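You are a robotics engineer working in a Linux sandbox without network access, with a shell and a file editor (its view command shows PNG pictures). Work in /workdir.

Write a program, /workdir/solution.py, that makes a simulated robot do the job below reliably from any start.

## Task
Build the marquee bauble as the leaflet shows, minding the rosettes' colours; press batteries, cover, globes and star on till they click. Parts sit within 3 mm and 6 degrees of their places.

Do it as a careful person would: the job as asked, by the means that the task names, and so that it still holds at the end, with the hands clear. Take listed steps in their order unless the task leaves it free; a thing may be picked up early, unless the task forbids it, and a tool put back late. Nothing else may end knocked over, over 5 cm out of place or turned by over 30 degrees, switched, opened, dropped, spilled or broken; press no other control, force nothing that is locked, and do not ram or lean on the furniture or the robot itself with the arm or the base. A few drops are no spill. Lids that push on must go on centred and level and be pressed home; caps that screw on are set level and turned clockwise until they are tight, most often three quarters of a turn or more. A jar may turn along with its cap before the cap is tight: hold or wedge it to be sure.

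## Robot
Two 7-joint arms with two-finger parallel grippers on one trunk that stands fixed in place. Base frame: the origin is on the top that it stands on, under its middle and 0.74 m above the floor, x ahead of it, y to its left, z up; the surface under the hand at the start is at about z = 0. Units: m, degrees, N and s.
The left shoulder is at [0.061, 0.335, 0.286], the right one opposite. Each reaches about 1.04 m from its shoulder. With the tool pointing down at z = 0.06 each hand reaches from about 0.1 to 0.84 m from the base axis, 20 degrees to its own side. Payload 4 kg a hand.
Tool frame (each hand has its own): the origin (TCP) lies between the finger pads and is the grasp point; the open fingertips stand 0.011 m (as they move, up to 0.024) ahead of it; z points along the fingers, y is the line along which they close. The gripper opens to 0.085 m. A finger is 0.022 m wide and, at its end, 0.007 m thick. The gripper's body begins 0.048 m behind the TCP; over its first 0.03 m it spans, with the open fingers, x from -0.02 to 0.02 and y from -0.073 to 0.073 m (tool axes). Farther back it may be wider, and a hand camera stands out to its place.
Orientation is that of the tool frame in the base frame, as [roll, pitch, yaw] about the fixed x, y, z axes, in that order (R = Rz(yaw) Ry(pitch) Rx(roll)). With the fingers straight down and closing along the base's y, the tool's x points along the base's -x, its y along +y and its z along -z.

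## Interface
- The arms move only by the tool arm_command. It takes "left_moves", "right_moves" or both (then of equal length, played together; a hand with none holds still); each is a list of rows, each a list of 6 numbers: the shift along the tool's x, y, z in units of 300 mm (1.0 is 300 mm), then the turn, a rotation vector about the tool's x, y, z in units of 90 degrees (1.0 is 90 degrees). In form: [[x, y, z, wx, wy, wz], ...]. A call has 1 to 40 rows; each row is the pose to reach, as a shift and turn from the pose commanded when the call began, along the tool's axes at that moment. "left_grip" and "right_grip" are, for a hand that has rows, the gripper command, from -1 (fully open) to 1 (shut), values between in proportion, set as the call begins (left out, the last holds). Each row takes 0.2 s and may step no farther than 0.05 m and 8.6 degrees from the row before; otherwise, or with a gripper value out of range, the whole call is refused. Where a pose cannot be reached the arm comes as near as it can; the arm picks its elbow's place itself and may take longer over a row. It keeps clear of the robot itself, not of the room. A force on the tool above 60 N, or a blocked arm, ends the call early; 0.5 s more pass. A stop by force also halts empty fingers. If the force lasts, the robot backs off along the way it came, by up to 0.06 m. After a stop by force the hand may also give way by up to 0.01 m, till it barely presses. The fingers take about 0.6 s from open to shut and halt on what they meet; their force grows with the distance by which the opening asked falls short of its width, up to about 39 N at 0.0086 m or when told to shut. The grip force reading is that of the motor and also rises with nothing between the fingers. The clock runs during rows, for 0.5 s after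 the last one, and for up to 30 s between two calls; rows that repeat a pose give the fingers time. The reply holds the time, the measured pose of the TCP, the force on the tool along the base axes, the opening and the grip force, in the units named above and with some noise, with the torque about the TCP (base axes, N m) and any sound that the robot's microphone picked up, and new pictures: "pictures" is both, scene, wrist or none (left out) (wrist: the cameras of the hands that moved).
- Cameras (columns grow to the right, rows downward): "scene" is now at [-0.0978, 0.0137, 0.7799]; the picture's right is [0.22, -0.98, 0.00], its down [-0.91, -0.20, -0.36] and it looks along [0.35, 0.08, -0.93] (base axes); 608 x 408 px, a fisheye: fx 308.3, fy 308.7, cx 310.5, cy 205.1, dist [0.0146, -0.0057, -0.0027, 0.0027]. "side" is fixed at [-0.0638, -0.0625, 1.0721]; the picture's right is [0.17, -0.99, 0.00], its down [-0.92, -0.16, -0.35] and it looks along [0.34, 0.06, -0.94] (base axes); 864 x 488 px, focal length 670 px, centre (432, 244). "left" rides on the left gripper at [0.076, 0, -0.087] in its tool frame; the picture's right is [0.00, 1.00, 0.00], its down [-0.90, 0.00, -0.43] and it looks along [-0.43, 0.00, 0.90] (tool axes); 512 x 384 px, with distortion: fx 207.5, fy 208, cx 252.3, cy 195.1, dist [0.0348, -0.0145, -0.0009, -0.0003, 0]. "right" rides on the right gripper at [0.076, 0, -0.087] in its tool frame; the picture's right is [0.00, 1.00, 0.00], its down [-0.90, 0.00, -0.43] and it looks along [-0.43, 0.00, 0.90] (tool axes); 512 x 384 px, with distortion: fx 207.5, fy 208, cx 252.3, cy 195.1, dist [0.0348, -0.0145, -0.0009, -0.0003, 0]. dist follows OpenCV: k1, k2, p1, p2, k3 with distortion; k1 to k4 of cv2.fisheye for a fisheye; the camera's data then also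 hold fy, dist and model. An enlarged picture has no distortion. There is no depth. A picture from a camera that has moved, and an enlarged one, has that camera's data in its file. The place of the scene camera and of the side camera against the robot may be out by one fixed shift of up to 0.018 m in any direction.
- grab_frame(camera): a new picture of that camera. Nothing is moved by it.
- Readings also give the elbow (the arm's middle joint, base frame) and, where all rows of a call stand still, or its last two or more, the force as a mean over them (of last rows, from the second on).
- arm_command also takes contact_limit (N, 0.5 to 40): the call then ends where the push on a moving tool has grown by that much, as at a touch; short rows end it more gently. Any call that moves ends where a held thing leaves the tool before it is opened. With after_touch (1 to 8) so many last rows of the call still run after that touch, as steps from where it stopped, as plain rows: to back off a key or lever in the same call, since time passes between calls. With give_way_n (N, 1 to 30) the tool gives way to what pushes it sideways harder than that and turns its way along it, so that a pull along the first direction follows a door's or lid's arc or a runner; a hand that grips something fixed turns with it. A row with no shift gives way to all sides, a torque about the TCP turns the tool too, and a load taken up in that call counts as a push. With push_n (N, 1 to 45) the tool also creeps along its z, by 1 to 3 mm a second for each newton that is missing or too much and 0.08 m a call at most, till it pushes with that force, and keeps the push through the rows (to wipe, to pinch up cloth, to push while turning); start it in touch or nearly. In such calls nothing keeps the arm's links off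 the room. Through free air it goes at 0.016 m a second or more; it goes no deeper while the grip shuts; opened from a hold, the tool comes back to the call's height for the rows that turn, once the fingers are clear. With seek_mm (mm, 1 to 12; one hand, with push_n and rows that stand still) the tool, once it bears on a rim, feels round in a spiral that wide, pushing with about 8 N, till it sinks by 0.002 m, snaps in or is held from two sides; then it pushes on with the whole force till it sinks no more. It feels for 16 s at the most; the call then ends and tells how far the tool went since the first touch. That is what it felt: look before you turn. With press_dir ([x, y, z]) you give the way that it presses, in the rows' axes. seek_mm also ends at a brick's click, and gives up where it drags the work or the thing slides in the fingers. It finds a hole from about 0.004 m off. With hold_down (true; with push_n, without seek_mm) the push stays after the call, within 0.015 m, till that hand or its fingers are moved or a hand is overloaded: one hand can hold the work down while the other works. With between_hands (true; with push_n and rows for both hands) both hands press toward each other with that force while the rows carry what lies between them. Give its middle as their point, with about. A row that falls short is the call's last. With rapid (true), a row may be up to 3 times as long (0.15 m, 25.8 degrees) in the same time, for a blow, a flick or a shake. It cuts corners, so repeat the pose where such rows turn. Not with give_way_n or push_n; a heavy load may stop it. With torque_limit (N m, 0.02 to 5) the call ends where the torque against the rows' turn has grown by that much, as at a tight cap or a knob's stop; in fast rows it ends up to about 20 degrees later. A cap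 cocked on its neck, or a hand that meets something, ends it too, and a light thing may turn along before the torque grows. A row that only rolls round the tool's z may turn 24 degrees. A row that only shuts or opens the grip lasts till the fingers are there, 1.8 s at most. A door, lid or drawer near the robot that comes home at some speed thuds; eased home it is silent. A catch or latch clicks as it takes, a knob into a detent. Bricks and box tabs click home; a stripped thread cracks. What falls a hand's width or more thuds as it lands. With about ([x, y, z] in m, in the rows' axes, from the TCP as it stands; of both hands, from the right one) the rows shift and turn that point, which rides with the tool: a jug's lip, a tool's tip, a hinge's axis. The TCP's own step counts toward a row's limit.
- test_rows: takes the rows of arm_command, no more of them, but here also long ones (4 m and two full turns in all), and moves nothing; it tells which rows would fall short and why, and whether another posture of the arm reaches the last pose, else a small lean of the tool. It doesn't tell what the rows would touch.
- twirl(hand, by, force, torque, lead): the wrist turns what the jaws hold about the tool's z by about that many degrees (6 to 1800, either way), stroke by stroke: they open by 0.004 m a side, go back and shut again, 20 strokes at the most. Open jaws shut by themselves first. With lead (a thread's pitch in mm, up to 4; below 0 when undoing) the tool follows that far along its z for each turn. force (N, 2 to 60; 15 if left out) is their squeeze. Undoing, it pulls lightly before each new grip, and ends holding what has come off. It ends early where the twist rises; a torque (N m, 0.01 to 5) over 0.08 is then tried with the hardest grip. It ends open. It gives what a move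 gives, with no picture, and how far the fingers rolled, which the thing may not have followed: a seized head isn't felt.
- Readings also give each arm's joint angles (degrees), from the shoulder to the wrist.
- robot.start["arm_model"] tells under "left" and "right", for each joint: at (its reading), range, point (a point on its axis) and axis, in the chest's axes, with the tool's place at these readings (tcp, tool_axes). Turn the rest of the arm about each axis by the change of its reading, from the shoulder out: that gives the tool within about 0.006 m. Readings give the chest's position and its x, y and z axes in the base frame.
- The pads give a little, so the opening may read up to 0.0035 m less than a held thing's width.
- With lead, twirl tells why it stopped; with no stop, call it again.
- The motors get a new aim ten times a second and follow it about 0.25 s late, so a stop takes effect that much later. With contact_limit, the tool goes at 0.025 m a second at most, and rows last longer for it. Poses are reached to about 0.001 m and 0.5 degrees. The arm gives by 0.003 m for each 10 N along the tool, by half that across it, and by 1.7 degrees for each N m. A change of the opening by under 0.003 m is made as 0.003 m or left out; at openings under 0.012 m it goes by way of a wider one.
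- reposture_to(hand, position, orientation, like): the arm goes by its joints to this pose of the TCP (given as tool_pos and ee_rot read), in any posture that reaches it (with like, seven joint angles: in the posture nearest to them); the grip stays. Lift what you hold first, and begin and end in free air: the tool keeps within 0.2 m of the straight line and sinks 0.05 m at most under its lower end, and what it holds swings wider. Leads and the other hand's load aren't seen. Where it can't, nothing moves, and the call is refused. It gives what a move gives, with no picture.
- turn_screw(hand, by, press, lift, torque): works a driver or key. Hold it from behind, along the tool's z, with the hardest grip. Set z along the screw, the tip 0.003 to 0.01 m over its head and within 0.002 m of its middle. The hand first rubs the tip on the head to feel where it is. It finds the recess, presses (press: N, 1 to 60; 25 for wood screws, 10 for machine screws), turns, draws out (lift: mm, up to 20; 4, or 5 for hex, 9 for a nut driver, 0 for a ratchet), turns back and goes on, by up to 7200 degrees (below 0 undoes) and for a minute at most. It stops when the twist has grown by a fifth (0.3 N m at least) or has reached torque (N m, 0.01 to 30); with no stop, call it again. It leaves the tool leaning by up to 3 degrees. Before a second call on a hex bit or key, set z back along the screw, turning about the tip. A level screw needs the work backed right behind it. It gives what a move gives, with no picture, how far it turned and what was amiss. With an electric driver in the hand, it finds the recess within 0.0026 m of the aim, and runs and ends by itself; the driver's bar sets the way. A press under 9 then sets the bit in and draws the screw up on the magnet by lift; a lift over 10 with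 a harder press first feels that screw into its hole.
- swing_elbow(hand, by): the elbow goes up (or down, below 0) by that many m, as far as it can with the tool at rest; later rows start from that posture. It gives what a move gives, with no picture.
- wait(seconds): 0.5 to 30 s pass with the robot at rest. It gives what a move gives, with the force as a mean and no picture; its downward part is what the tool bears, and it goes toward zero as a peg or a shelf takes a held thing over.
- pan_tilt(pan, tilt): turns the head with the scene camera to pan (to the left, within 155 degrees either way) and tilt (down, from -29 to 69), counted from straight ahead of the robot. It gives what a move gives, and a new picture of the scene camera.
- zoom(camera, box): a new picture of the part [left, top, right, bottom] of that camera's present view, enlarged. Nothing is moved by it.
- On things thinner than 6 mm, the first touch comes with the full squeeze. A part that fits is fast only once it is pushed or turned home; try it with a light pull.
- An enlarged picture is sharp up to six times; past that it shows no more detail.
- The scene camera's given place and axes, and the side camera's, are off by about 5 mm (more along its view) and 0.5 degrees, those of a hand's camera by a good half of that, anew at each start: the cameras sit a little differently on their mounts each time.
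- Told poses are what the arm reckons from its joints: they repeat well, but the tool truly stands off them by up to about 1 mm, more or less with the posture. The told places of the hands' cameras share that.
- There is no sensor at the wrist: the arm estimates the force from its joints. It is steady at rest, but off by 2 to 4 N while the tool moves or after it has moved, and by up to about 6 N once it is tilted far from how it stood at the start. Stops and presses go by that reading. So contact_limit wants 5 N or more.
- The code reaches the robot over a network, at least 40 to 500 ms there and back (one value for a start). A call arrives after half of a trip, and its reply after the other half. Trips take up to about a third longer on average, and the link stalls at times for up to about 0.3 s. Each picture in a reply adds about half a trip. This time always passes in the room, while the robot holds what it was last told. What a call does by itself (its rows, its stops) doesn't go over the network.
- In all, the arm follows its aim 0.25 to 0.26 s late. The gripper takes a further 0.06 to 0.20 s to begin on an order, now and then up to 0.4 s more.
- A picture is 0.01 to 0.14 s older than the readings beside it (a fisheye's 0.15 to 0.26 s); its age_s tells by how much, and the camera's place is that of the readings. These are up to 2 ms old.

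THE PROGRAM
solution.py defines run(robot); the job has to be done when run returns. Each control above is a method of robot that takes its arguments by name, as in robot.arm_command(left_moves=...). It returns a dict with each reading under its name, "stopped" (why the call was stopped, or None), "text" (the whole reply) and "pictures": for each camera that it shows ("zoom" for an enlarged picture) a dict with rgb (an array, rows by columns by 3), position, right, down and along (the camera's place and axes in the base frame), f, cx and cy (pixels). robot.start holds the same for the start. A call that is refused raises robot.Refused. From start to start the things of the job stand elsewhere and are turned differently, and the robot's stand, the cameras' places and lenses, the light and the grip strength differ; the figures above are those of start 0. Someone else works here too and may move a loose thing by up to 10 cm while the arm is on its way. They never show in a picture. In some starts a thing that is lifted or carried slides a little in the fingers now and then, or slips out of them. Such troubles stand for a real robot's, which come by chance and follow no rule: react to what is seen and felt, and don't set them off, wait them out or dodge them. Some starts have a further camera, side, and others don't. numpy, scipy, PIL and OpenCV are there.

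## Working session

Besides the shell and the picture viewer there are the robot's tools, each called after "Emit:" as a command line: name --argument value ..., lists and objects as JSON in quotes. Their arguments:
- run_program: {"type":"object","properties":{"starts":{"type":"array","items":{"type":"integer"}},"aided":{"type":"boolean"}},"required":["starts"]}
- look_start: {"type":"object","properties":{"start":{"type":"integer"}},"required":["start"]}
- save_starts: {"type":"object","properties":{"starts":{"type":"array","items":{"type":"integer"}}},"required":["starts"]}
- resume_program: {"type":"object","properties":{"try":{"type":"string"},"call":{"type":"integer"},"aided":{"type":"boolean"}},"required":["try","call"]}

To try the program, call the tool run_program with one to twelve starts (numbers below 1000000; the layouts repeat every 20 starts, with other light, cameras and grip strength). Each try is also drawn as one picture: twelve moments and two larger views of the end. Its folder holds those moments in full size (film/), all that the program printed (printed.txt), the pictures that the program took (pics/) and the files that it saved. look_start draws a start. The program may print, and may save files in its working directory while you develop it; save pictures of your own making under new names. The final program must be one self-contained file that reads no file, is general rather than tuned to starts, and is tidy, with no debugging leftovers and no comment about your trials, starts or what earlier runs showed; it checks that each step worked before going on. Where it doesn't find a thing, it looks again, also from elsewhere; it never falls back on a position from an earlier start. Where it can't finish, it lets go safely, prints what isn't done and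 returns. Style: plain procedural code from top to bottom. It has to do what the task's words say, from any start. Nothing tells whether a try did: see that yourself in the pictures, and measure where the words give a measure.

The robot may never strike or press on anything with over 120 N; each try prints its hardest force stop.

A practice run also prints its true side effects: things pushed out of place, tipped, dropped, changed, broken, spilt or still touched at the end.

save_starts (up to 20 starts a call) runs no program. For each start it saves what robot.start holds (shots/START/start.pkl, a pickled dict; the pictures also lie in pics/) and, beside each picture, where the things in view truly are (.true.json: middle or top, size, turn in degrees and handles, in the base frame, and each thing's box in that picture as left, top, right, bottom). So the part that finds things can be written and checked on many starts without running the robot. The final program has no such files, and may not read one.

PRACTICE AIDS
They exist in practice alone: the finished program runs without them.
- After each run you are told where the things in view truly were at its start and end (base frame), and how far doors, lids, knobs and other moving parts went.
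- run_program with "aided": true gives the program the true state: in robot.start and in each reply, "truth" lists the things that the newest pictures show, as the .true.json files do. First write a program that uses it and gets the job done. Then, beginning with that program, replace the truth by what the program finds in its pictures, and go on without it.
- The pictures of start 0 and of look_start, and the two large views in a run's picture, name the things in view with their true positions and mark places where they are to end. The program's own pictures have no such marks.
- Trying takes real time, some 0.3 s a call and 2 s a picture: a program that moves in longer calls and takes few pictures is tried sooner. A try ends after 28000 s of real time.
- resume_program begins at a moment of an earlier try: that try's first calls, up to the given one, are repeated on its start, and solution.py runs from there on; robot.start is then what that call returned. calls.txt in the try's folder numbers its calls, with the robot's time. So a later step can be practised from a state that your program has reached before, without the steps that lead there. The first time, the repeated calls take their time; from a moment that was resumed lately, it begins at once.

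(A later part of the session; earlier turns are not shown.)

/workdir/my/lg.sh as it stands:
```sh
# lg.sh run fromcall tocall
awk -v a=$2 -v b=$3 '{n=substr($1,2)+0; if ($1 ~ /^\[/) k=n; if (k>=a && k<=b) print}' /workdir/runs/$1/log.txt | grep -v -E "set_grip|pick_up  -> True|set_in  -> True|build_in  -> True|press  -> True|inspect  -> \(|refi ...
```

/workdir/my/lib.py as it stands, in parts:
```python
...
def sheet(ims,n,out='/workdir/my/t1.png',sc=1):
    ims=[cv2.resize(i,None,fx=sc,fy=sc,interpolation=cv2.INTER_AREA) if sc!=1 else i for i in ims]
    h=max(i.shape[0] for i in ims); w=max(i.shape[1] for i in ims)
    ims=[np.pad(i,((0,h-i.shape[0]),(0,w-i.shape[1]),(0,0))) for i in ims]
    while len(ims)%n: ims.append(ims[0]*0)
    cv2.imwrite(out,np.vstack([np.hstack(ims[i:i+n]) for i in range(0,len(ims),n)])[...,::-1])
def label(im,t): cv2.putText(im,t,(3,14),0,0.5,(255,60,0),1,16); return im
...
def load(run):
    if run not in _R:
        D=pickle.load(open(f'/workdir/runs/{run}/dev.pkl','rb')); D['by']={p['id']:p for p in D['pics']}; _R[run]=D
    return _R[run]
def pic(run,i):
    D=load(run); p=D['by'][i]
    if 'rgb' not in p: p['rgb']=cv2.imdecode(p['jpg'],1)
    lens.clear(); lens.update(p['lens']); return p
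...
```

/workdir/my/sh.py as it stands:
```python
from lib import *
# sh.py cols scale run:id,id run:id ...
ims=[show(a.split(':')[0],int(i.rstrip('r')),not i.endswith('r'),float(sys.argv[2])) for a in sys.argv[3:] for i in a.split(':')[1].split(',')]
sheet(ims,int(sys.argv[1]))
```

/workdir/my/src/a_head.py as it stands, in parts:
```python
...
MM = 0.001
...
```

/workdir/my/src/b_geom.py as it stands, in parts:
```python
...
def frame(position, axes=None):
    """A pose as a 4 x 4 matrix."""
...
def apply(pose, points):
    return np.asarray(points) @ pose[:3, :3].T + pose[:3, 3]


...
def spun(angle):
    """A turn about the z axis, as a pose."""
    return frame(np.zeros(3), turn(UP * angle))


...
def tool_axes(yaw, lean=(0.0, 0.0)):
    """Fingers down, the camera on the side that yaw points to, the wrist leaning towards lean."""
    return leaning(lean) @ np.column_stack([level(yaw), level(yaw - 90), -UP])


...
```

View /workdir/my/t1.png

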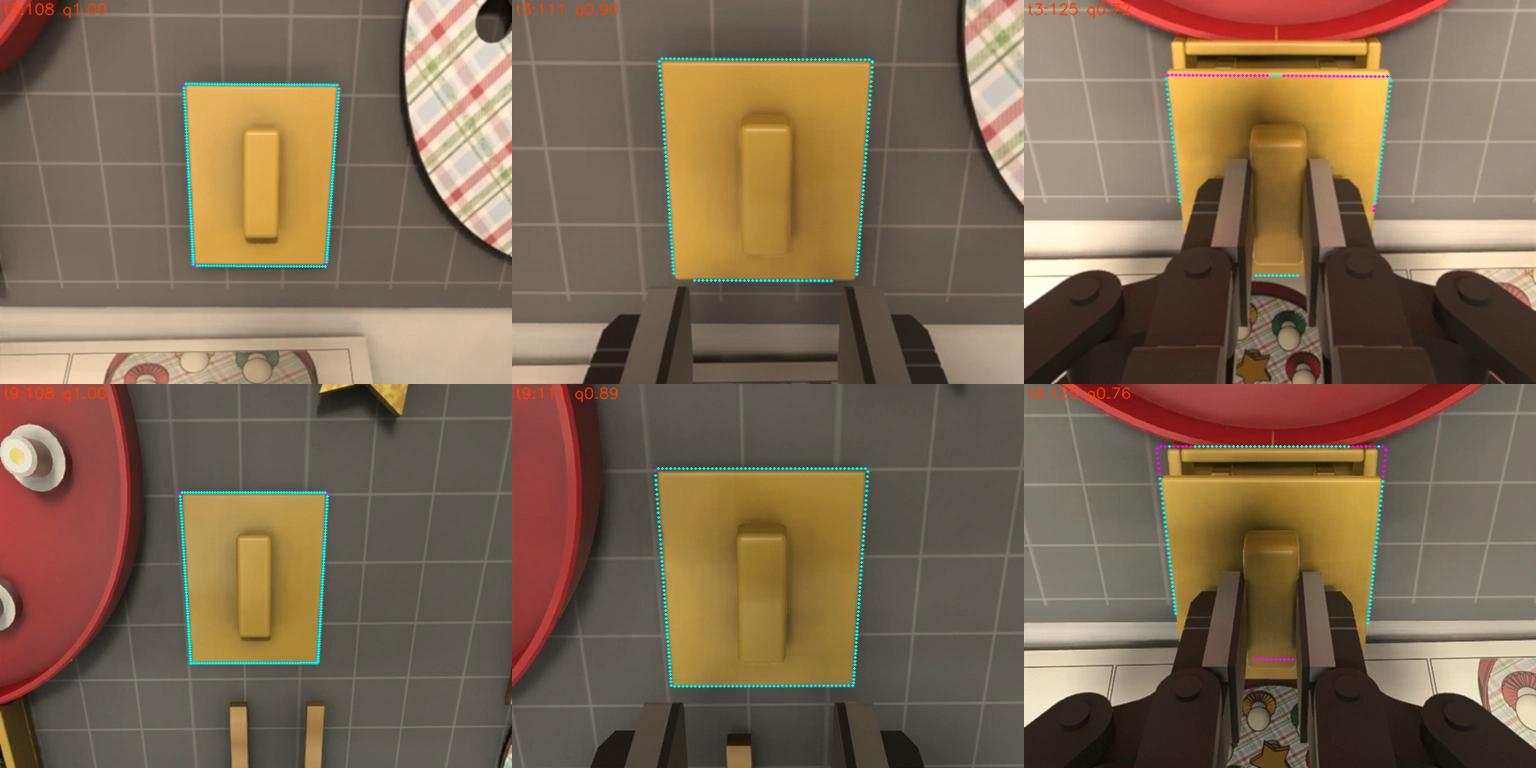

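```bash
cd /workdir; n=$(grep "build_in red" runs/016_start6/log.txt | tail -1 | sed -E 's/^\[([0-9]+).*/\1/'); sh my/lg.sh 016_start6 $n $((n+75)) 170 | head -40; echo; grep -n -B8 -A12 "stopped" runs/016_start18/log.txt | grep -v set_grip | cut -c1-190 | head -50
```

```text
[325] refit -> ([302.6 66.8 23.]y41.5l[0.5 -0.],1) (pic325) 
[325] lies_in -> True goal [302.3 66.9 23.]y45.0l[0. 0.] 
[325] build_in red rosette [0. 60. 23.]y0.0l[0. 0.]
[325] pick_up red rosette [400.5 -291.1 15.5]y0.0l[-0.8 0.6] False
[326] plan_grasp -> (right,[400.2 -290.9 34.5]y135.0l[-0.8 0.6],0.054,40) 
[329] refit -> ([402.4 -288.8 17.]y-0.3l[-0.3 -0.1],1) (pic329) 
[330] plan_grasp -> (right,[402.3 -288.8 36.]y135.0l[-0.3 -0.1],0.054,40) 
[332] refit -> ([402.5 -288.8 16.3]y-2.6l[-0.3 0.],0.942) (pic329,pic332) 
[333] plan_grasp -> (right,[402.3 -288.8 35.3]y135.0l[-0.3 0.],0.054,40) 
[337] feel -> -0.752 r err[-0.4 0.7] at [401.9 -288.1 34.6]y135.0l[-0.3 0.3] F[-0.3 -0.7 0.4] o53.9 q7 104 
[340] set_in [0. 60. 23.]y0.0l[0. 0.]
[344] sight_seat -> True [354.5 36.3 0.]y-0.0l[0. 0.] q1.00 pic[344] 
[347] sight_held -> pic347 q0.71 n1 in [-1.8 0.6 18.2] now [355.9 96.7 52.4]y45.0l[0.4 -0.1] 
[350] feel -> 11.6 r err[0.4 0.6] at [353. 96.3 51.8]y-177.4l[-0.5 0.2] F[0.4 -1.8 0.7] o38.4 q7 102 
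[354] sight_seat -> True [354.2 36.4 0.]y-0.0l[0. 0.] q1.00 pic[354] 
[357] sight_held -> pic357 q0.75 n4 in [-1.6 0.8 18.8] now [355.3 96.1 51.7]y46.2l[1.6 0.4] 
[360] feel -> 11 r err[-0.2 0.7] at [352.6 96.2 51.7]y-178.7l[-2.4 -0.4] F[-0.2 -0.4 -1.2] o38.4 q7 98 
[364] sight_seat -> True [354.2 36.9 0.]y-0.0l[0. -0.] q1.00 pic[364] 
[367] sight_held -> pic367 q0.76 n1 in [-1.7 0.7 18.5] now [355.2 96.7 52.8]y44.9l[0. -0.] 
[370] feel -> 12.2 r err[0.3 0.7] at [352.3 97.7 52.6]y-178.7l[-2. -0.2] F[0.7 -0.5 1.] o38.4 q7 98 
[374] sight_seat -> True [354.4 37. 0.]y-0.0l[0. -0.] q1.00 pic[374] 
[377] sight_held -> pic377 q0.71 n16 in [-1.9 0.7 14.9] now [354.6 96.3 55.4]y44.9l[-0.2 0.] 
[380] feel -> 10.8 r err[0.2 0.3] at [351.4 96.5 47.7]y-178.7l[-1.9 -0.] F[0.6 -0.1 -0.2] o38.4 q7 98 
[384] sight_seat -> True [353.7 37.1 0.]y-0.0l[-0. -0.] q1.00 pic[384] 
[387] sight_held -> pic387 q0.73 n1 in [-1.8 1. 15.1] now [354.6 96.7 51.8]y44.9l[-0.1 0.2] 
[390] feel -> 7.28 r err[0.5 0.2] at [352. 95.3 44.3]y-178.7l[-1.9 -0.5] F[-0.5 -2.1 0.6] o38.4 q7 97 
[391] put_down [401.9 -288.1 34.6]y135.0l[-0.3 0.3]
[395] feel -> 0.492 r err[0.2 0.] at [402.1 -288.1 34.6]y135.1l[-0.4 0.4] F[0.5 -0.7 0.2] o38.4 q7 100 
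[397] set_in -> False 
[397] pick_up red rosette [404.1 -288.7 19.5]y-1.3l[1.1 -0.8] True
[398] plan_grasp -> (right,[404.5 -289. 38.5]y135.0l[1.1 -0.8],0.054,40) 
[400] refit -> ([402.7 -287.8 16.4]y-0.2l[1.2 -1.],0.971) (pic400) 

434-[666 t777]   feel  -> 7.23 r err[-0.8  0.1] at [298.   11.8  64.9]y164.8l[-0.4 -0.2] F[-0.6 -0.8 -1.4] o26.4 q7 154 
436-[670 t780]   refit  -> ([299.2  12.2  47.9]y-0.0l[ 0. -0.],0.974) (pic670) 
437-[670 t780]   lies_in  -> True goal [299.5  11.8  47. ]y29.8l[0. 0.] 
438-[670 t780]   press right [298.8  12.   61.7]
440-[675 t787]    feel  -> 9.27 r err[ 0.1 -0.7] at [298.9  11.3  85. ]y164.8l[-0.1 -0.3] F[ 0.1 -1.5 -1.4] o0.0 q7 153 
441-[676 t787]      ~ {'push_n': 12} [300.1  13.1  83.9] F [-1.2 -2.8 12.2] None 
442:[677 t789]      ~ {'push_n': 20} [299.9  13.4  83.2] F [ 0.5 -1.5  0.1] None stopped in row 2 (right hand): the force on the tool passed its limit 
443-[678 t790]      ~ {'push_n': 28} [300.9  14.2  82.7] F [-2.8 -5.5 26.8] heard: snap 
444-[680 t794]   press  -> True  
445-[680 t794]  set_in  -> True  
446-[680 t794] build_in  -> True  
447-[680 t794] build_in globe [ 0. 60. 47.]y0.0l[0. 0.]
448-[680 t794]  pick_up globe [343.2  58.3  40.5]y-170.4l[-80.8 -13.2] False
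449-[681 t794]   plan_grasp  -> (right,[337.1  57.3  56.4]y-170.7l[-20.7  -3.4],0.041,27)  
450-[684 t796]   refit  -> ([317.5 107.4  65.5]y-0.7l[83.5 -1.3],0.49) (pic684) 
451-[684 t796]   refit  -> ([322.   87.4  56.2]y-0.0l[-0.  0.],0.473) (pic684) 
452-[684 t796]   refit  -> ([346.3 114.4  47. ]y-3.4l[83.1 -2.2],0.482) (pic684) 
453-[684 t796]   inspect  -> None  cpu3
454-[685 t796]   refit  -> ([290.5 173.6  42.4]y-0.0l[-0.  0.],0.434) (pic685) 
--
533-[794 t909]   refit  -> ([122.5 227.5  14. ]y1.8l[1.1 0.6],0.949) (pic791,pic794) 
534-[795 t909]   plan_grasp  -> (right,[123.9 224.6  27.5]y-160.2l[1.1 0.6],0.0574,43.4)  
535-[799 t916]   feel  -> -0.231 r err[0.7 0.4] at [124.6 225.   27.3]y-160.3l[1.1 0.4] F[ 0.1  0.6 -1.7] o58.1 q7 86 
537-[802 t919]  pick_up  -> True  
538-[802 t919]  set_in [ 0.  0. 46.]y0.0l[0. 0.]
539-[807 t924]   sight_seat  -> True [351.8 -18.6   0. ]y0.4l[0. 0.] q0.85 pic[807] 
540-[810 t927]   sight_held  -> pic810 q0.83 n1 in [ 0.6  2.8 13.6] now [351.5 -19.2  67.5]y-71.9l[ 0.1 -0.2] 
541:[813 t929]     ~ {} [350.1 -20.   59. ] F [ 1.  -1.1  0.3] heard: snap stopped in row 5 (right hand): the force on the tool changed by as muc
542-[813 t931]   feel  -> 5.38 r err[0.2 0.7] at [350.1 -20.   59. ]y126.7l[-0.   0.2] F[ 1.  -1.1  0.3] o43.1 q7 51 
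544-[815 t933]  set_in  -> True  
545-[815 t933] build_in  -> True  
```

```bash
cd /workdir; sh my/lg.sh 016_start6 400 490 170 | head -50; cd my; python3 sh.py 3 1 016_start6:344,347,357,377,387,400; grep -n "677\|676\|678" ../runs/016_start18/calls.txt | cut -c1-300 | head
```

```text
[400] refit -> ([402.7 -287.8 16.4]y-0.2l[1.2 -1.],0.971) (pic400) 
[401] plan_grasp -> (right,[403.1 -288.2 35.4]y135.0l[1.2 -1.],0.054,40) 
[405] feel -> 0.725 r err[-0.4 -0.3] at [402.7 -288.5 36.1]y134.8l[1.3 -1.3] F[-0.1 -1.3 -1.3] o55.5 q7 103 
[408] set_in [0. 60. 23.]y0.0l[0. 0.]
[411] sight_seat -> True [354.1 36.6 0.]y-0.0l[-0. -0.] q1.00 pic[411] 
[414] sight_held -> pic414 q0.79 n1 in [-0.5 0.5 19.9] now [355.8 97.5 51.6]y44.7l[0.3 -0.2] 
[417] feel -> 7.92 r err[0.3 0.1] at [353.9 96.2 49.8]y179.7l[-0.1 -0.3] F[-0.2 -1.5 0.3] o28.8 q7 98 
[421] sight_seat -> True [354.2 36.9 0.]y-0.0l[-0. -0.] q1.00 pic[421] 
[422] put_down [402.7 -288.5 36.1]y134.8l[1.3 -1.3]
[422] lose 
[423] set_in -> False 
[423] pick_up red rosette [354.9 96.3 36.5]y44.9l[0. 0.] False
[424] plan_grasp -> (right,[354.9 96.3 55.5]y180.0l[-0. -0.],0.054,40) 
[425] inspect -> None 
[426] refit -> ([348.6 95.5 35.9]y-0.1l[14.8 0.2],0.661) (pic426) 
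[426] inspect -> None 
[426] pick_up -> False 
[426] survey 
[430] pick_up red rosette [346.1 95.8 36.5]y1.4l[0.5 0.2] False
[431] plan_grasp -> (left,[346.2 95.9 55.5]y-165.0l[0.5 0.2],0.054,40) 
[434] inspect -> None 
[435] inspect -> None 
[435] pick_up -> False 
[435] sweep (red rosette)
[474] pick_up red rosette [351.2 96.7 36.5]y-0.1l[-0.1 -0.] False
[476] plan_grasp -> (left,[351.2 96.7 55.5]y-165.0l[-0.1 -0.],0.054,40) 
[479] inspect -> None 
[480] inspect -> None 
[480] pick_up -> False 
[480] survey 
[484] pick_up red rosette [346.1 95.9 36.5]y1.4l[0.5 0.2] False
[485] plan_grasp -> (left,[346.3 96. 55.5]y-165.0l[0.5 0.2],0.054,40) 
[488] inspect -> None 
[489] inspect -> None 
[489] pick_up -> False 
[489] build_in -> False 
573:573 676.9 s test_rows
574:574 678.1 s arm_command
676:676 788.7 s arm_command
677:677 789.7 s arm_command
678:678 791.5 s arm_command
```

View /workdir/my/t1.png

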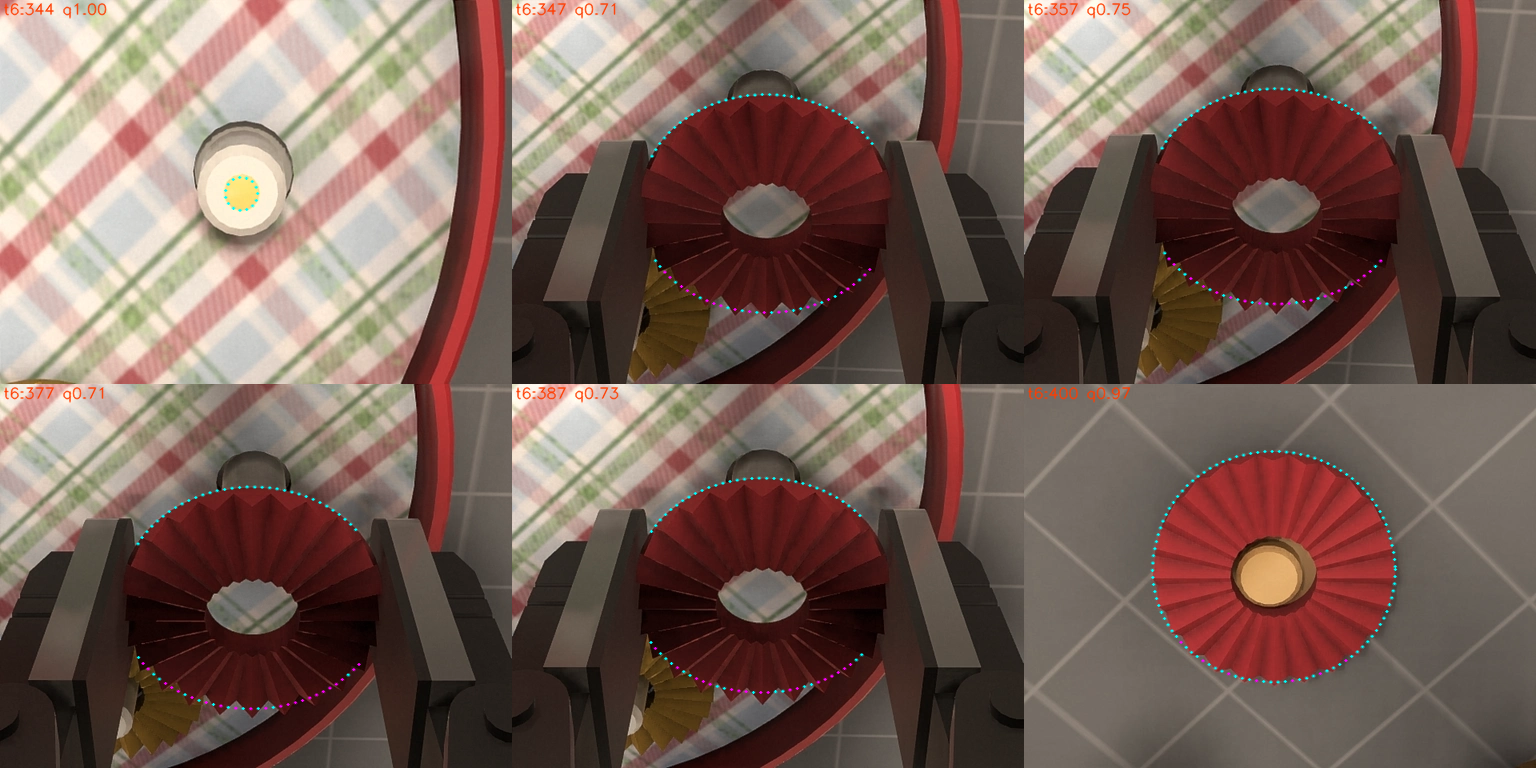

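```bash
cd /workdir/my; cat lib.py sh.py; cat > /tmp/a.py <<'EOF'
import sys; sys.path.insert(0,'/workdir/my')
from lib import *
d=load('016_start6')
p=[p for p in d['pics'] if p['id']==347][0]
for t in p['truth']: print(t)
EOF
python3 /tmp/a.py | cut -c1-250
cd /workdir; python3 - <<'EOF'
import re,glob,collections
st=collections.defaultdict(list)
for f in sorted(glob.glob('runs/016_start*/log.txt'))+['runs/015_start5/log.txt']:
    name=None;cur=None;row=[]
    for l in open(f):
        m=re.search(r'build_in (\w+( rosette)?) \[',l)
        if m: name=m.group(1)
        if re.search(r' set_in \[',l): cur=[]
        if 'press ' in l or 'put_down' in l or 'set_in  ->' in l:
            if cur: st[name].append(len(cur)); row.append(name[:3]+str(len(cur)))
            cur=None
        if cur is not None and ' feel ' in l: cur.append(1)
    print(f[5:17],' '.join(row))
for k,v in st.items(): print(k,collections.Counter(v))
EOF
```

```text
import glob, pickle, sys
for _f in sorted(glob.glob('/workdir/my/src/*.py')): exec(compile(open(_f).read(),_f,'exec'))
np.set_printoptions(precision=2,suppress=True,linewidth=170)
S=[0,2,4,5,7,10,12,15,16,17]
def data(s):
    D=pickle.load(open(f'/workdir/runs/009_start{s}/data.pkl','rb'))
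    for p in D.values():
        if isinstance(p,dict) and 'camera' in p:
            if p['camera'] in HANDS: p['blinds']=[apply(p['tool'],c) for c in finger_blocks(p['opening'])]
            else: p['blinds']=[]; p['tool']=np.eye(4)
    return D
def draw(p,shape,pose,im=None,k=1,span=2.5):
    if im is None: im=cv2.resize(p['rgb'],None,fx=k,fy=k,interpolation=cv2.INTER_CUBIC)
    e=edges(p,shape,pose,span); px=project(p,eye(p),apply(pose,e['points']))
    for q,o,w in zip(px,e['offsets'],e['weights']):
        ok=abs(o)<max(.5*e['scale'],1) and w>.5
        cv2.circle(im,tuple(np.int32(((q+.5)*k-.5)*16)),14,(0,255,255) if ok else (255,0,255),-1,16,4)
    return im
def sheet(ims,n,out='/workdir/my/t1.png',sc=1):
    ims=[cv2.resize(i,None,fx=sc,fy=sc,interpolation=cv2.INTER_AREA) if sc!=1 else i for i in ims]
    h=max(i.shape[0] for i in ims); w=max(i.shape[1] for i in ims)
    ims=[np.pad(i,((0,h-i.shape[0]),(0,w-i.shape[1]),(0,0))) for i in ims]
    while len(ims)%n: ims.append(ims[0]*0)
    cv2.imwrite(out,np.vstack([np.hstack(ims[i:i+n]) for i in range(0,len(ims),n)])[...,::-1])
def label(im,t): cv2.putText(im,t,(3,14),0,0.5,(255,60,0),1,16); return im
def shape_fit(items,make,p0,free=(9,9,9,.01,.01,9),rounds=3,zfix=False):
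    """items: (pictures,pose). Alternating joint fit of shape parameters via per-item Schur elimination."""
    p=np.array(p0,float); poses=[i[1] for i in items]
    for r in range(rounds):
        H=np.eye(len(p))*1e-3; g=np.zeros(len(p))
        for n,(pics,start) in enumerate(items):
            sh=make(p); poses[n],q=fit(pics,sh,start,free,spans=(3,1.5,.8))
            J=[];R=[]
            for pic in pics:
                e=edges(pic,sh,poses[n],.8); cam=eye(pic); px=project(pic,cam,apply(poses[n],e['points'])); w=np.sqrt(e['weights']/(1+(e['offsets']/e['scale']/.25)**2)/max(40,len(px)))*25
                cols=[]
                for k in range(6):
                    d=np.zeros(6); d[k]=.01; cols.append(((project(pic,cam,apply(nudged(poses[n],d),e['points']))-px)*e['normals']).sum(1)/.01)
                def sd(sh):
                    hs=[hull_of(project(pic,cam,apply(poses[n],c))) for _,c in sh]
                    return np.array([(px@h[3].T-(h[1]*h[3]).sum(1)).max(1) for h in hs])
                s0=sd(sh); own=np.abs(s0).argmin(0); ar=np.arange(len(px))
                for k in range(len(p)):
                    d=p.copy(); d[k]+=.05; cols.append(-(sd(make(d))[own,ar]-s0[own,ar])/.05)
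                J.append(np.array(cols).T/e['scale']*w[:,None]); R.append(e['offsets']/e['scale']*w)
            J=np.vstack(J);R=np.concatenate(R); A=J.T@J; b=J.T@R
            A[:6,:6]+=np.diag(1/np.array(free,float)**2)
            d=np.r_[(poses[n]-start)[:3,3]/MM,turn_vector(poses[n][:3,:3]@start[:3,:3].T)]; b[:6]-=d/np.array(free,float)**2
            K=A[6:,:6]@np.linalg.inv(A[:6,:6]); H+=A[6:,6:]-K@A[:6,6:]; g+=b[6:]-K@b[:6]
        p+=np.linalg.solve(H,g); print(' params',p,'+-',np.sqrt(np.diag(np.linalg.inv(H))))
    return p,poses
_R={}
def load(run):
    if run not in _R:
        D=pickle.load(open(f'/workdir/runs/{run}/dev.pkl','rb')); D['by']={p['id']:p for p in D['pics']}; _R[run]=D
    return _R[run]
def pic(run,i):
    D=load(run); p=D['by'][i]
    if 'rgb' not in p: p['rgb']=cv2.imdecode(p['jpg'],1)
    lens.clear(); lens.update(p['lens']); return p
def show(run,i,best=True,sc=1):
    p=pic(run,i); im=p['rgb'].copy(); fs=[f for f in load(run)['fits'] if f[0][-1]==i]; t=f'{run[-2:]}:{i}'
    if fs and best:
        f=max(fs,key=lambda f:f[-1]); draw(p,SHAPES[f[1]] if isinstance(f[1],str) else f[1],f[4],im); t+=f' q{f[-1]:.2f}'
    if sc!=1: im=cv2.resize(im,None,fx=sc,fy=sc,interpolation=cv2.INTER_AREA)
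    return label(im,t)
from lib import *
# sh.py cols scale run:id,id run:id ...
ims=[show(a.split(':')[0],int(i.rstrip('r')),not i.endswith('r'),float(sys.argv[2])) for a in sys.argv[3:] for i in a.split(':')[1].split(',')]
sheet(ims,int(sys.argv[1]))
{'name': 'plaid insert', 'centre': [0.353, 0.035, 0.029], 'size': [0.182, 0.182, 0.021], 'yaw': 90.0, 'tilt': 0, 'foot_top_z': [0.018, 0.039]}
{'name': 'paper rosette', 'centre': [0.353, -0.024, 0.024], 'size': [0.04, 0.04, 0.005], 'yaw': -66.0, 'tilt': 0, 'foot_top_z': [0.021, 0.026]}
{'name': 'paper rosette', 'centre': [0.405, 0.004, 0.024], 'size': [0.04, 0.04, 0.005], 'yaw': -72.0, 'tilt': 0, 'foot_top_z': [0.021, 0.026]}
{'name': 'paper rosette', 'centre': [0.301, 0.006, 0.024], 'size': [0.04, 0.04, 0.005], 'yaw': -42.0, 'tilt': 0, 'foot_top_z': [0.021, 0.026]}
{'name': 'paper rosette', 'centre': [0.355, 0.096, 0.054], 'size': [0.04, 0.04, 0.005], 'yaw': -42.0, 'tilt': 1, 'foot_top_z': [0.051, 0.057]}
{'name': 'paper rosette', 'centre': [0.302, 0.065, 0.024], 'size': [0.04, 0.04, 0.005], 'yaw': -45.0, 'tilt': 0, 'foot_top_z': [0.021, 0.026]}
{'name': 'paper rosette', 'centre': [0.406, 0.065, 0.024], 'size': [0.04, 0.04, 0.005], 'yaw': -81.0, 'tilt': 0, 'foot_top_z': [0.021, 0.026]}
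{'name': 'light globe', 'centre': [0.435, -0.354, 0.018], 'size': [0.027, 0.027, 0.033], 'yaw': -11.0, 'tilt': 78, 'foot_top_z': [-0.003, 0.038]}
{'name': 'light globe', 'centre': [0.331, -0.284, 0.018], 'size': [0.027, 0.027, 0.033], 'yaw': -63.0, 'tilt': 80, 'foot_top_z': [-0.002, 0.038]}
{'name': 'light globe', 'centre': [0.575, -0.221, 0.012], 'size': [0.027, 0.027, 0.033], 'yaw': -31.0, 'tilt': 80, 'foot_top_z': [-0.008, 0.032]}
{'name': 'light globe', 'centre': [0.291, -0.382, 0.012], 'size': [0.027, 0.027, 0.033], 'yaw': -51.0, 'tilt': 80, 'foot_top_z': [-0.008, 0.032]}
{'name': 'light globe', 'centre': [0.217, -0.262, 0.012], 'size': [0.027, 0.027, 0.033], 'yaw': 167.0, 'tilt': 80, 'foot_top_z': [-0.008, 0.032]}
{'name': 'light globe', 'centre': [0.216, -0.127, 0.012], 'size': [0.027, 0.027, 0.033], 'yaw': 161.0, 'tilt': 80, 'foot_top_z': [-0.008, 0.032]}
{'name': 'glitter star', 'centre': [0.166, 0.158, 0.007], 'size': [0.046, 0.043, 0.014], 'yaw': 10.0, 'tilt': 0, 'foot_top_z': [0.0, 0.014]}
{'name': 'battery', 'centre': [0.468, 0.034, 0.023], 'size': [0.049, 0.014, 0.015], 'yaw': -90.0, 'tilt': 9, 'foot_top_z': [0.015, 0.031]}
{'name': 'battery', 'centre': [0.493, 0.034, 0.023], 'size': [0.049, 0.014, 0.015], 'yaw': -91.0, 'tilt': 13, 'foot_top_z': [0.015, 0.032]}
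016_start0/l bat1 bat1 cov1 ins1 gol1 gre1 red1 gol1 gre1 red1 glo1 glo1 glo1 glo1 glo4 glo1 sta4
016_start1/l bat1 bat1 cov1 ins1 gol1 gre2 red1 gol1 gre1 red1 glo1 glo5 glo1 glo1 glo1 glo1 sta5 sta1
016_start10/ bat1 bat1 cov1 ins1 gol1 gre1 red1 gol1 gre1 red1 glo1 glo1 glo1 glo1 glo1 glo1 sta1
016_start11/ bat1 bat1 cov1 ins1 gol1 gre1 red1 gol1 gre1 red1 glo1 glo1 glo1 glo5 glo1 glo2 glo1 glo4 sta1
016_start15/ bat1 bat1 cov1 ins1 gol1 gre1 red1 gol2 gre1 red1 glo4 glo1 glo1 glo1 glo1 glo1 sta1
016_start18/ bat1 bat1 cov1 ins1 gol1 gre1 red1 gol1 gre1 red1 glo1 glo1 glo1 glo3 glo1 glo1 sta1
016_start3/l bat1 bat1 cov1
016_start4/l bat1 bat1 cov1 ins1 gol1 gre1 red1 gol1 gre1 red1 glo3 glo4 glo4 glo1 glo5 glo4 sta5
016_start6/l bat1 bat1 cov1 ins1 gol1 gre1 red2 gol1 gre1 red5 red1
016_start7/l bat1 bat1 cov1 ins1 gol1 gre1 red1 gol1 gre1 red1 glo1 glo1 glo1 glo1 glo4 glo1 sta4
016_start8/l bat1 bat1 cov1 ins1 gol1 gre1 red1 gol1 gre1 red1 glo1 glo3 glo1 glo1 glo1 glo1 sta1
016_start9/l bat1 bat1 cov1
015_start5/l bat1 bat1 cov1 ins1 gol3 gre1 red1 gol1 gre1 red1 glo1 glo1 glo1 glo3 glo4 glo1 sta1
battery Counter({1: 26})
cover Counter({1: 13})
insert Counter({1: 11})
gold rosette Counter({1: 20, 2: 1, 3: 1})
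green rosette Counter({1: 21, 2: 1})
red rosette Counter({1: 21, 2: 1, 5: 1})
globe Counter({1: 46, 4: 8, 3: 4, 5: 3, 2: 1})
star Counter({1: 7, 4: 2, 5: 2})
```

```bash
cd /workdir/my; cat > att.py <<'EOF'
from lib import *
import re
def nums(s): return np.array([float(x) for x in re.findall(r'-?\d+\.?\d*(?:e-?\d+)?',s)])
def attempts(runs):
    out=[]
    for run in runs:
        name=None;on=False
        for l in open(f'/workdir/runs/{run}/log.txt'):
            m=re.search(r'build_in (\w+( rosette)?) \[',l)
            if m: name=m.group(1)
            m=re.search(r' set_in \[(.*?)\]',l)
            if m: on=True; seat=nums(m.group(1)); k=0
            if 'press ' in l or 'put_down' in l or 'set_in  ->' in l: on=False
            if not on: continue
            m=re.search(r'sight_seat +-> True \[(.*?)\]y(\S+?)l.*pic\[(\d+)',l)
            if m: tray=frame(nums(m.group(1))*MM)@spun(float(m.group(2))); sp=int(m.group(3))
            m=re.search(r'sight_held +-> pic(\d+) q(\S+) n\d+ in \[(.*?)\]',l)
            if m: hp=int(m.group(1)); q=float(m.group(2)); ins=nums(m.group(3))
            m=re.search(r'^\[(\d+).*feel +-> (\S+) (\w) err\[(.*?)\] at \[(.*?)\]y(\S+?)l\[(.*?)\]',l)
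            if m:
                tool=frame(nums(m.group(5))*MM,tool_axes(float(m.group(6)),nums(m.group(7))))
                off=tool[:3,:3].T@(apply(tool,ins*MM)-apply(tray,seat*MM))/MM
                out.append(dict(run=run,name=name,k=k,call=int(m.group(1)),short=float(m.group(2)),hand=m.group(3),off=off,ins=ins,q=q,hp=hp,sp=sp,tool=tool,yaw=float(m.group(6)),seat=seat,tray=tray)); k+=1
    return out
if __name__=='__main__':
    import os
    runs=[r for r in sorted(os.listdir('/workdir/runs')) if r[:3] in sys.argv[1].split(',') and os.path.exists(f'/workdir/runs/{r}/log.txt')]
    A=attempts(runs); ims=[]
    for nm,lim in (('globe',9.4),('star',9.9),('rosette',7.2)):
        im=np.full((500,500,3),255,np.uint8)
        for r in (1,2): cv2.circle(im,(250,250),100*r,(200,200,200),1)
        cv2.line(im,(0,250),(500,250),(200,200,200)); cv2.line(im,(250,0),(250,500),(200,200,200))
        for a in A:
            if nm in a['name']:
                ok=a['short']<lim; c=(int(250+100*a['off'][0]),int(250-100*a['off'][1]))
                cv2.circle(im,c,5,(0,160,0) if ok else (230,0,0),-1 if a['hand']=='r' else 2)
        ims.append(label(im,nm+' tool x right, tool y up'))
        print(nm,np.sort([a['short'] for a in A if nm in a['name']]).round(1))
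    sheet(ims,3)
EOF
python3 att.py 015,016
```

```text
globe [ 5.6  5.9  6.   6.2  6.3  6.3  6.4  6.4  6.5  6.5  6.5  6.6  6.6  6.6  6.6  6.6  6.6  6.6  6.7  6.7  6.8  6.8  6.8  6.8  6.8  6.9  6.9  6.9  6.9  7.   7.   7.   7.
  7.   7.   7.   7.   7.   7.1  7.1  7.1  7.1  7.1  7.1  7.1  7.2  7.2  7.2  7.2  7.3  7.3  7.4  7.4  7.4  7.4  7.4  7.4  7.5  7.5  7.8  7.9 10.  10.  10.3 10.7 10.8
 11.  11.1 11.1 11.1 11.2 11.3 11.3 11.3 11.4 11.4 11.4 11.5 11.5 11.5 11.6 11.6 11.6 11.6 11.7 11.7 11.8 11.8 11.8 11.9 11.9 11.9 11.9 12.  12.  12.1 12.1 12.1 12.1
 12.2 12.2 12.4 12.8 12.8 12.9 12.9 13.1]
star [ 5.   5.4  5.4  5.5  6.1  6.4  6.7  8.4  9.3  9.7 11.2 11.4 11.5 11.6 11.6 11.6 11.6 11.7 11.7 11.7 11.8 12.2 12.3 12.5 16.7]
rosette [ 1.   1.1  1.1  1.2  1.2  1.4  1.5  1.5  1.5  1.5  1.6  1.6  1.7  1.8  1.8  1.8  1.9  1.9  1.9  1.9  2.   2.   2.   2.1  2.1  2.2  2.2  2.2  2.2  2.2  2.3  2.3  2.4
  2.4  2.4  2.5  2.5  2.5  2.5  2.5  2.6  2.6  2.6  2.7  2.7  2.7  2.7  2.8  2.8  2.9  2.9  2.9  2.9  3.   3.   3.   3.   3.1  3.1  3.2  3.2  3.3  3.4  4.8  5.7  7.3
  7.9 10.8 10.9 11.  11.6 12.2 12.9 12.9 13.1 13.1]
```

View /workdir/my/t1.png

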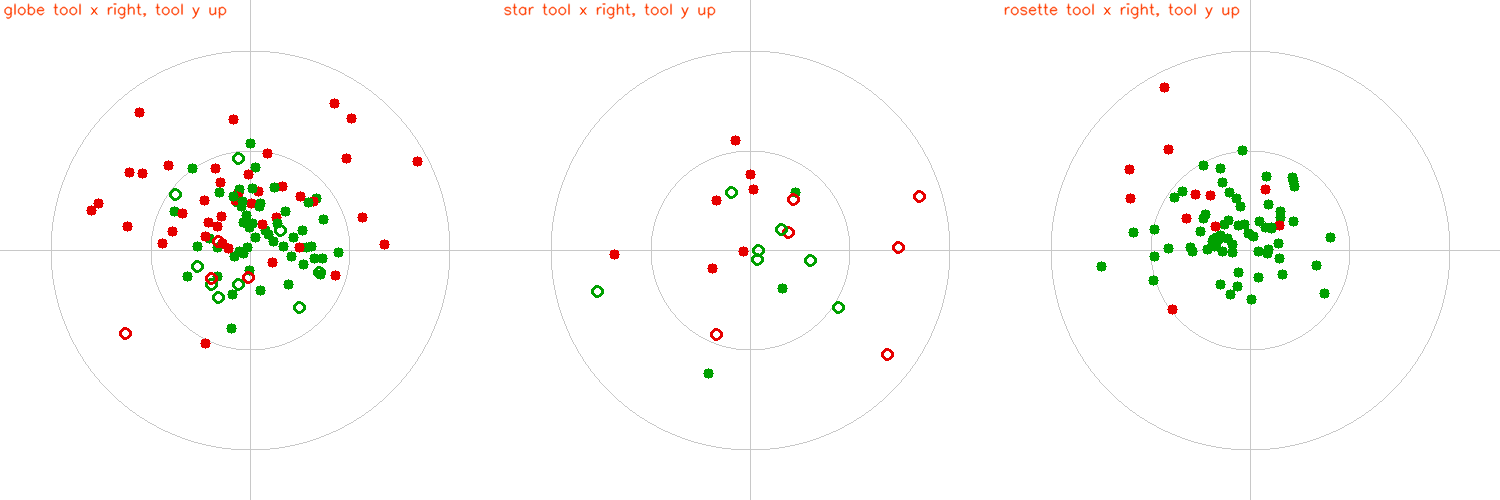

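```bash
cd /workdir/my; cat > /tmp/a.py <<'EOF'
import sys; sys.path.insert(0,'/workdir/my')
from lib import *
import re,glob
from att import nums
E={}
for f in glob.glob('/workdir/runs/016_*/log.txt'):
    for l in open(f):
        m=re.search(r'feel +-> (\S+) (\w) err\[(.*?)\] at \[(.*?)\]',l)
        if m:
            z=nums(m.group(4))[2]
            E.setdefault((m.group(2),int(z//20)),[]).append(nums(m.group(3)))
for k in sorted(E): print(k,len(E[k]),np.mean(E[k],0),np.std(E[k],0))
EOF
python3 /tmp/a.py; grep -h "set_grip" ../runs/016_start*/log.txt | sed -E 's/.*ask/ask/' | awk '{a[$2]=a[$2]" "$4} END{for(k in a) print k, substr(a[k],1,150)}' | sort -n | head -30
```

```text
('l', 1) 59 [ 0.06 -0.04] [0.44 0.5 ]
('l', 2) 83 [ 0.08 -0.03] [0.4  0.38]
('l', 3) 55 [ 0.22 -0.23] [0.43 0.37]
('l', 4) 9 [ 0.17 -0.33] [0.51 0.39]
('r', 1) 175 [0.12 0.  ] [0.41 0.38]
('r', 2) 122 [0.12 0.11] [0.41 0.35]
('r', 3) 90 [0.16 0.17] [0.36 0.33]
('r', 4) 44 [0.27 0.25] [0.39 0.46]
0.0  f29.0 f29.7 f30.3 f30.9 f28.8 f28.4 f31.6 f31.3 f31.4 f27.3 f28.8 f29.6 f29.7 f29.8 f29.4 f29.6 f29.8 f28.2 f33.0 f33.2 f35.0 f34.1 f26.1 f35.6 f32.1
5.1  f27.4 f32.2 f30.5 f29.9 f21.0 f33.2 f28.4 f21.4 f23.6 f29.2 f21.6 f20.3
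5.3  f32.2 f28.2 f31.5 f31.0 f34.8 f31.7 f32.1 f31.4 f23.1 f22.6 f27.9 f32.8 f30.2 f29.4 f22.5 f22.1 f25.9 f24.5 f36.2 f30.4 f24.4 f22.3 f20.6 f20.9
8.6  f33.7 f31.8 f37.7 f37.4 f26.5 f32.7 f26.2 f28.9 f37.0 f25.8
19.1  f0.1 f0.0 f0.2 f0.1 f0.0 f0.2 f0.0 f0.0 f0.1 f0.1 f0.1 f0.0
19.3  f0.1 f0.1 f0.1 f0.0 f0.0 f0.1 f0.0 f0.1 f0.5 f0.1 f0.0 f0.0 f0.2 f0.1 f0.0 f0.1 f0.1 f0.0 f0.3 f0.0 f0.0 f0.1 f0.1 f0.0
22.6  f0.1 f0.0 f0.1 f0.0 f0.0 f0.0 f0.1 f0.0 f0.0 f0.0
23.0  f17.3 f37.4 f17.0 f17.3 f17.8 f17.9 f16.8 f18.0 f17.3 f17.0 f17.8 f17.7 f17.4 f17.8 f4.8 f16.6 f18.0 f18.2 f35.4 f18.1 f17.9 f17.4 f17.7 f17.3 f18.0 
30.0  f20.7
32.0  f0.0 f0.0 f0.1 f0.1 f0.0 f0.0 f0.1 f0.1 f0.0 f0.0 f0.1 f0.1 f0.0 f0.1 f0.0 f0.0 f0.1 f0.1 f0.1 f0.1 f0.0 f0.0 f0.2 f0.1 f0.1 f0.0 f0.1 f0.1 f0.0 f0.0
37.0  f17.9 f18.6 f19.0 f18.6 f19.0 f18.9 f17.3 f18.3 f17.8 f18.0 f16.3 f17.2 f17.6 f16.7 f16.1 f16.2 f16.7 f17.0 f16.9 f16.1 f16.6 f16.6 f16.7 f16.5 f16.6
38.4  f18.2 f17.2 f17.6 f17.2 f24.4 f17.3 f18.2 f16.7 f24.2 f17.2
41.0  f0.1 f0.1
43.0  f0.1 f0.1 f0.1 f0.0 f0.1 f0.0 f0.0 f0.1 f0.1 f0.2 f0.1 f0.0 f0.0 f0.0 f0.1 f0.0 f0.1 f0.2 f0.0 f0.0 f0.0 f0.1 f0.0 f0.0 f0.2 f0.1 f0.1 f0.1 f0.1 f0.1
45.0  f0.1 f0.1 f0.0 f0.1 f0.2 f0.1 f0.0 f0.0 f0.1 f0.1 f0.1 f0.1 f0.0 f1.2 f0.0 f0.0 f0.1 f0.6 f0.0 f0.0 f0.1 f0.1 f0.1 f0.0 f0.4 f0.1 f0.0 f0.0 f0.0 f0.0
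48.4  f0.0 f0.0 f0.1 f0.1 f0.1 f0.1 f0.0 f0.0
50.0  f0.2
54.0  f0.1 f0.2
56.0  f0.0
59.4  f0.0 f0.0
```

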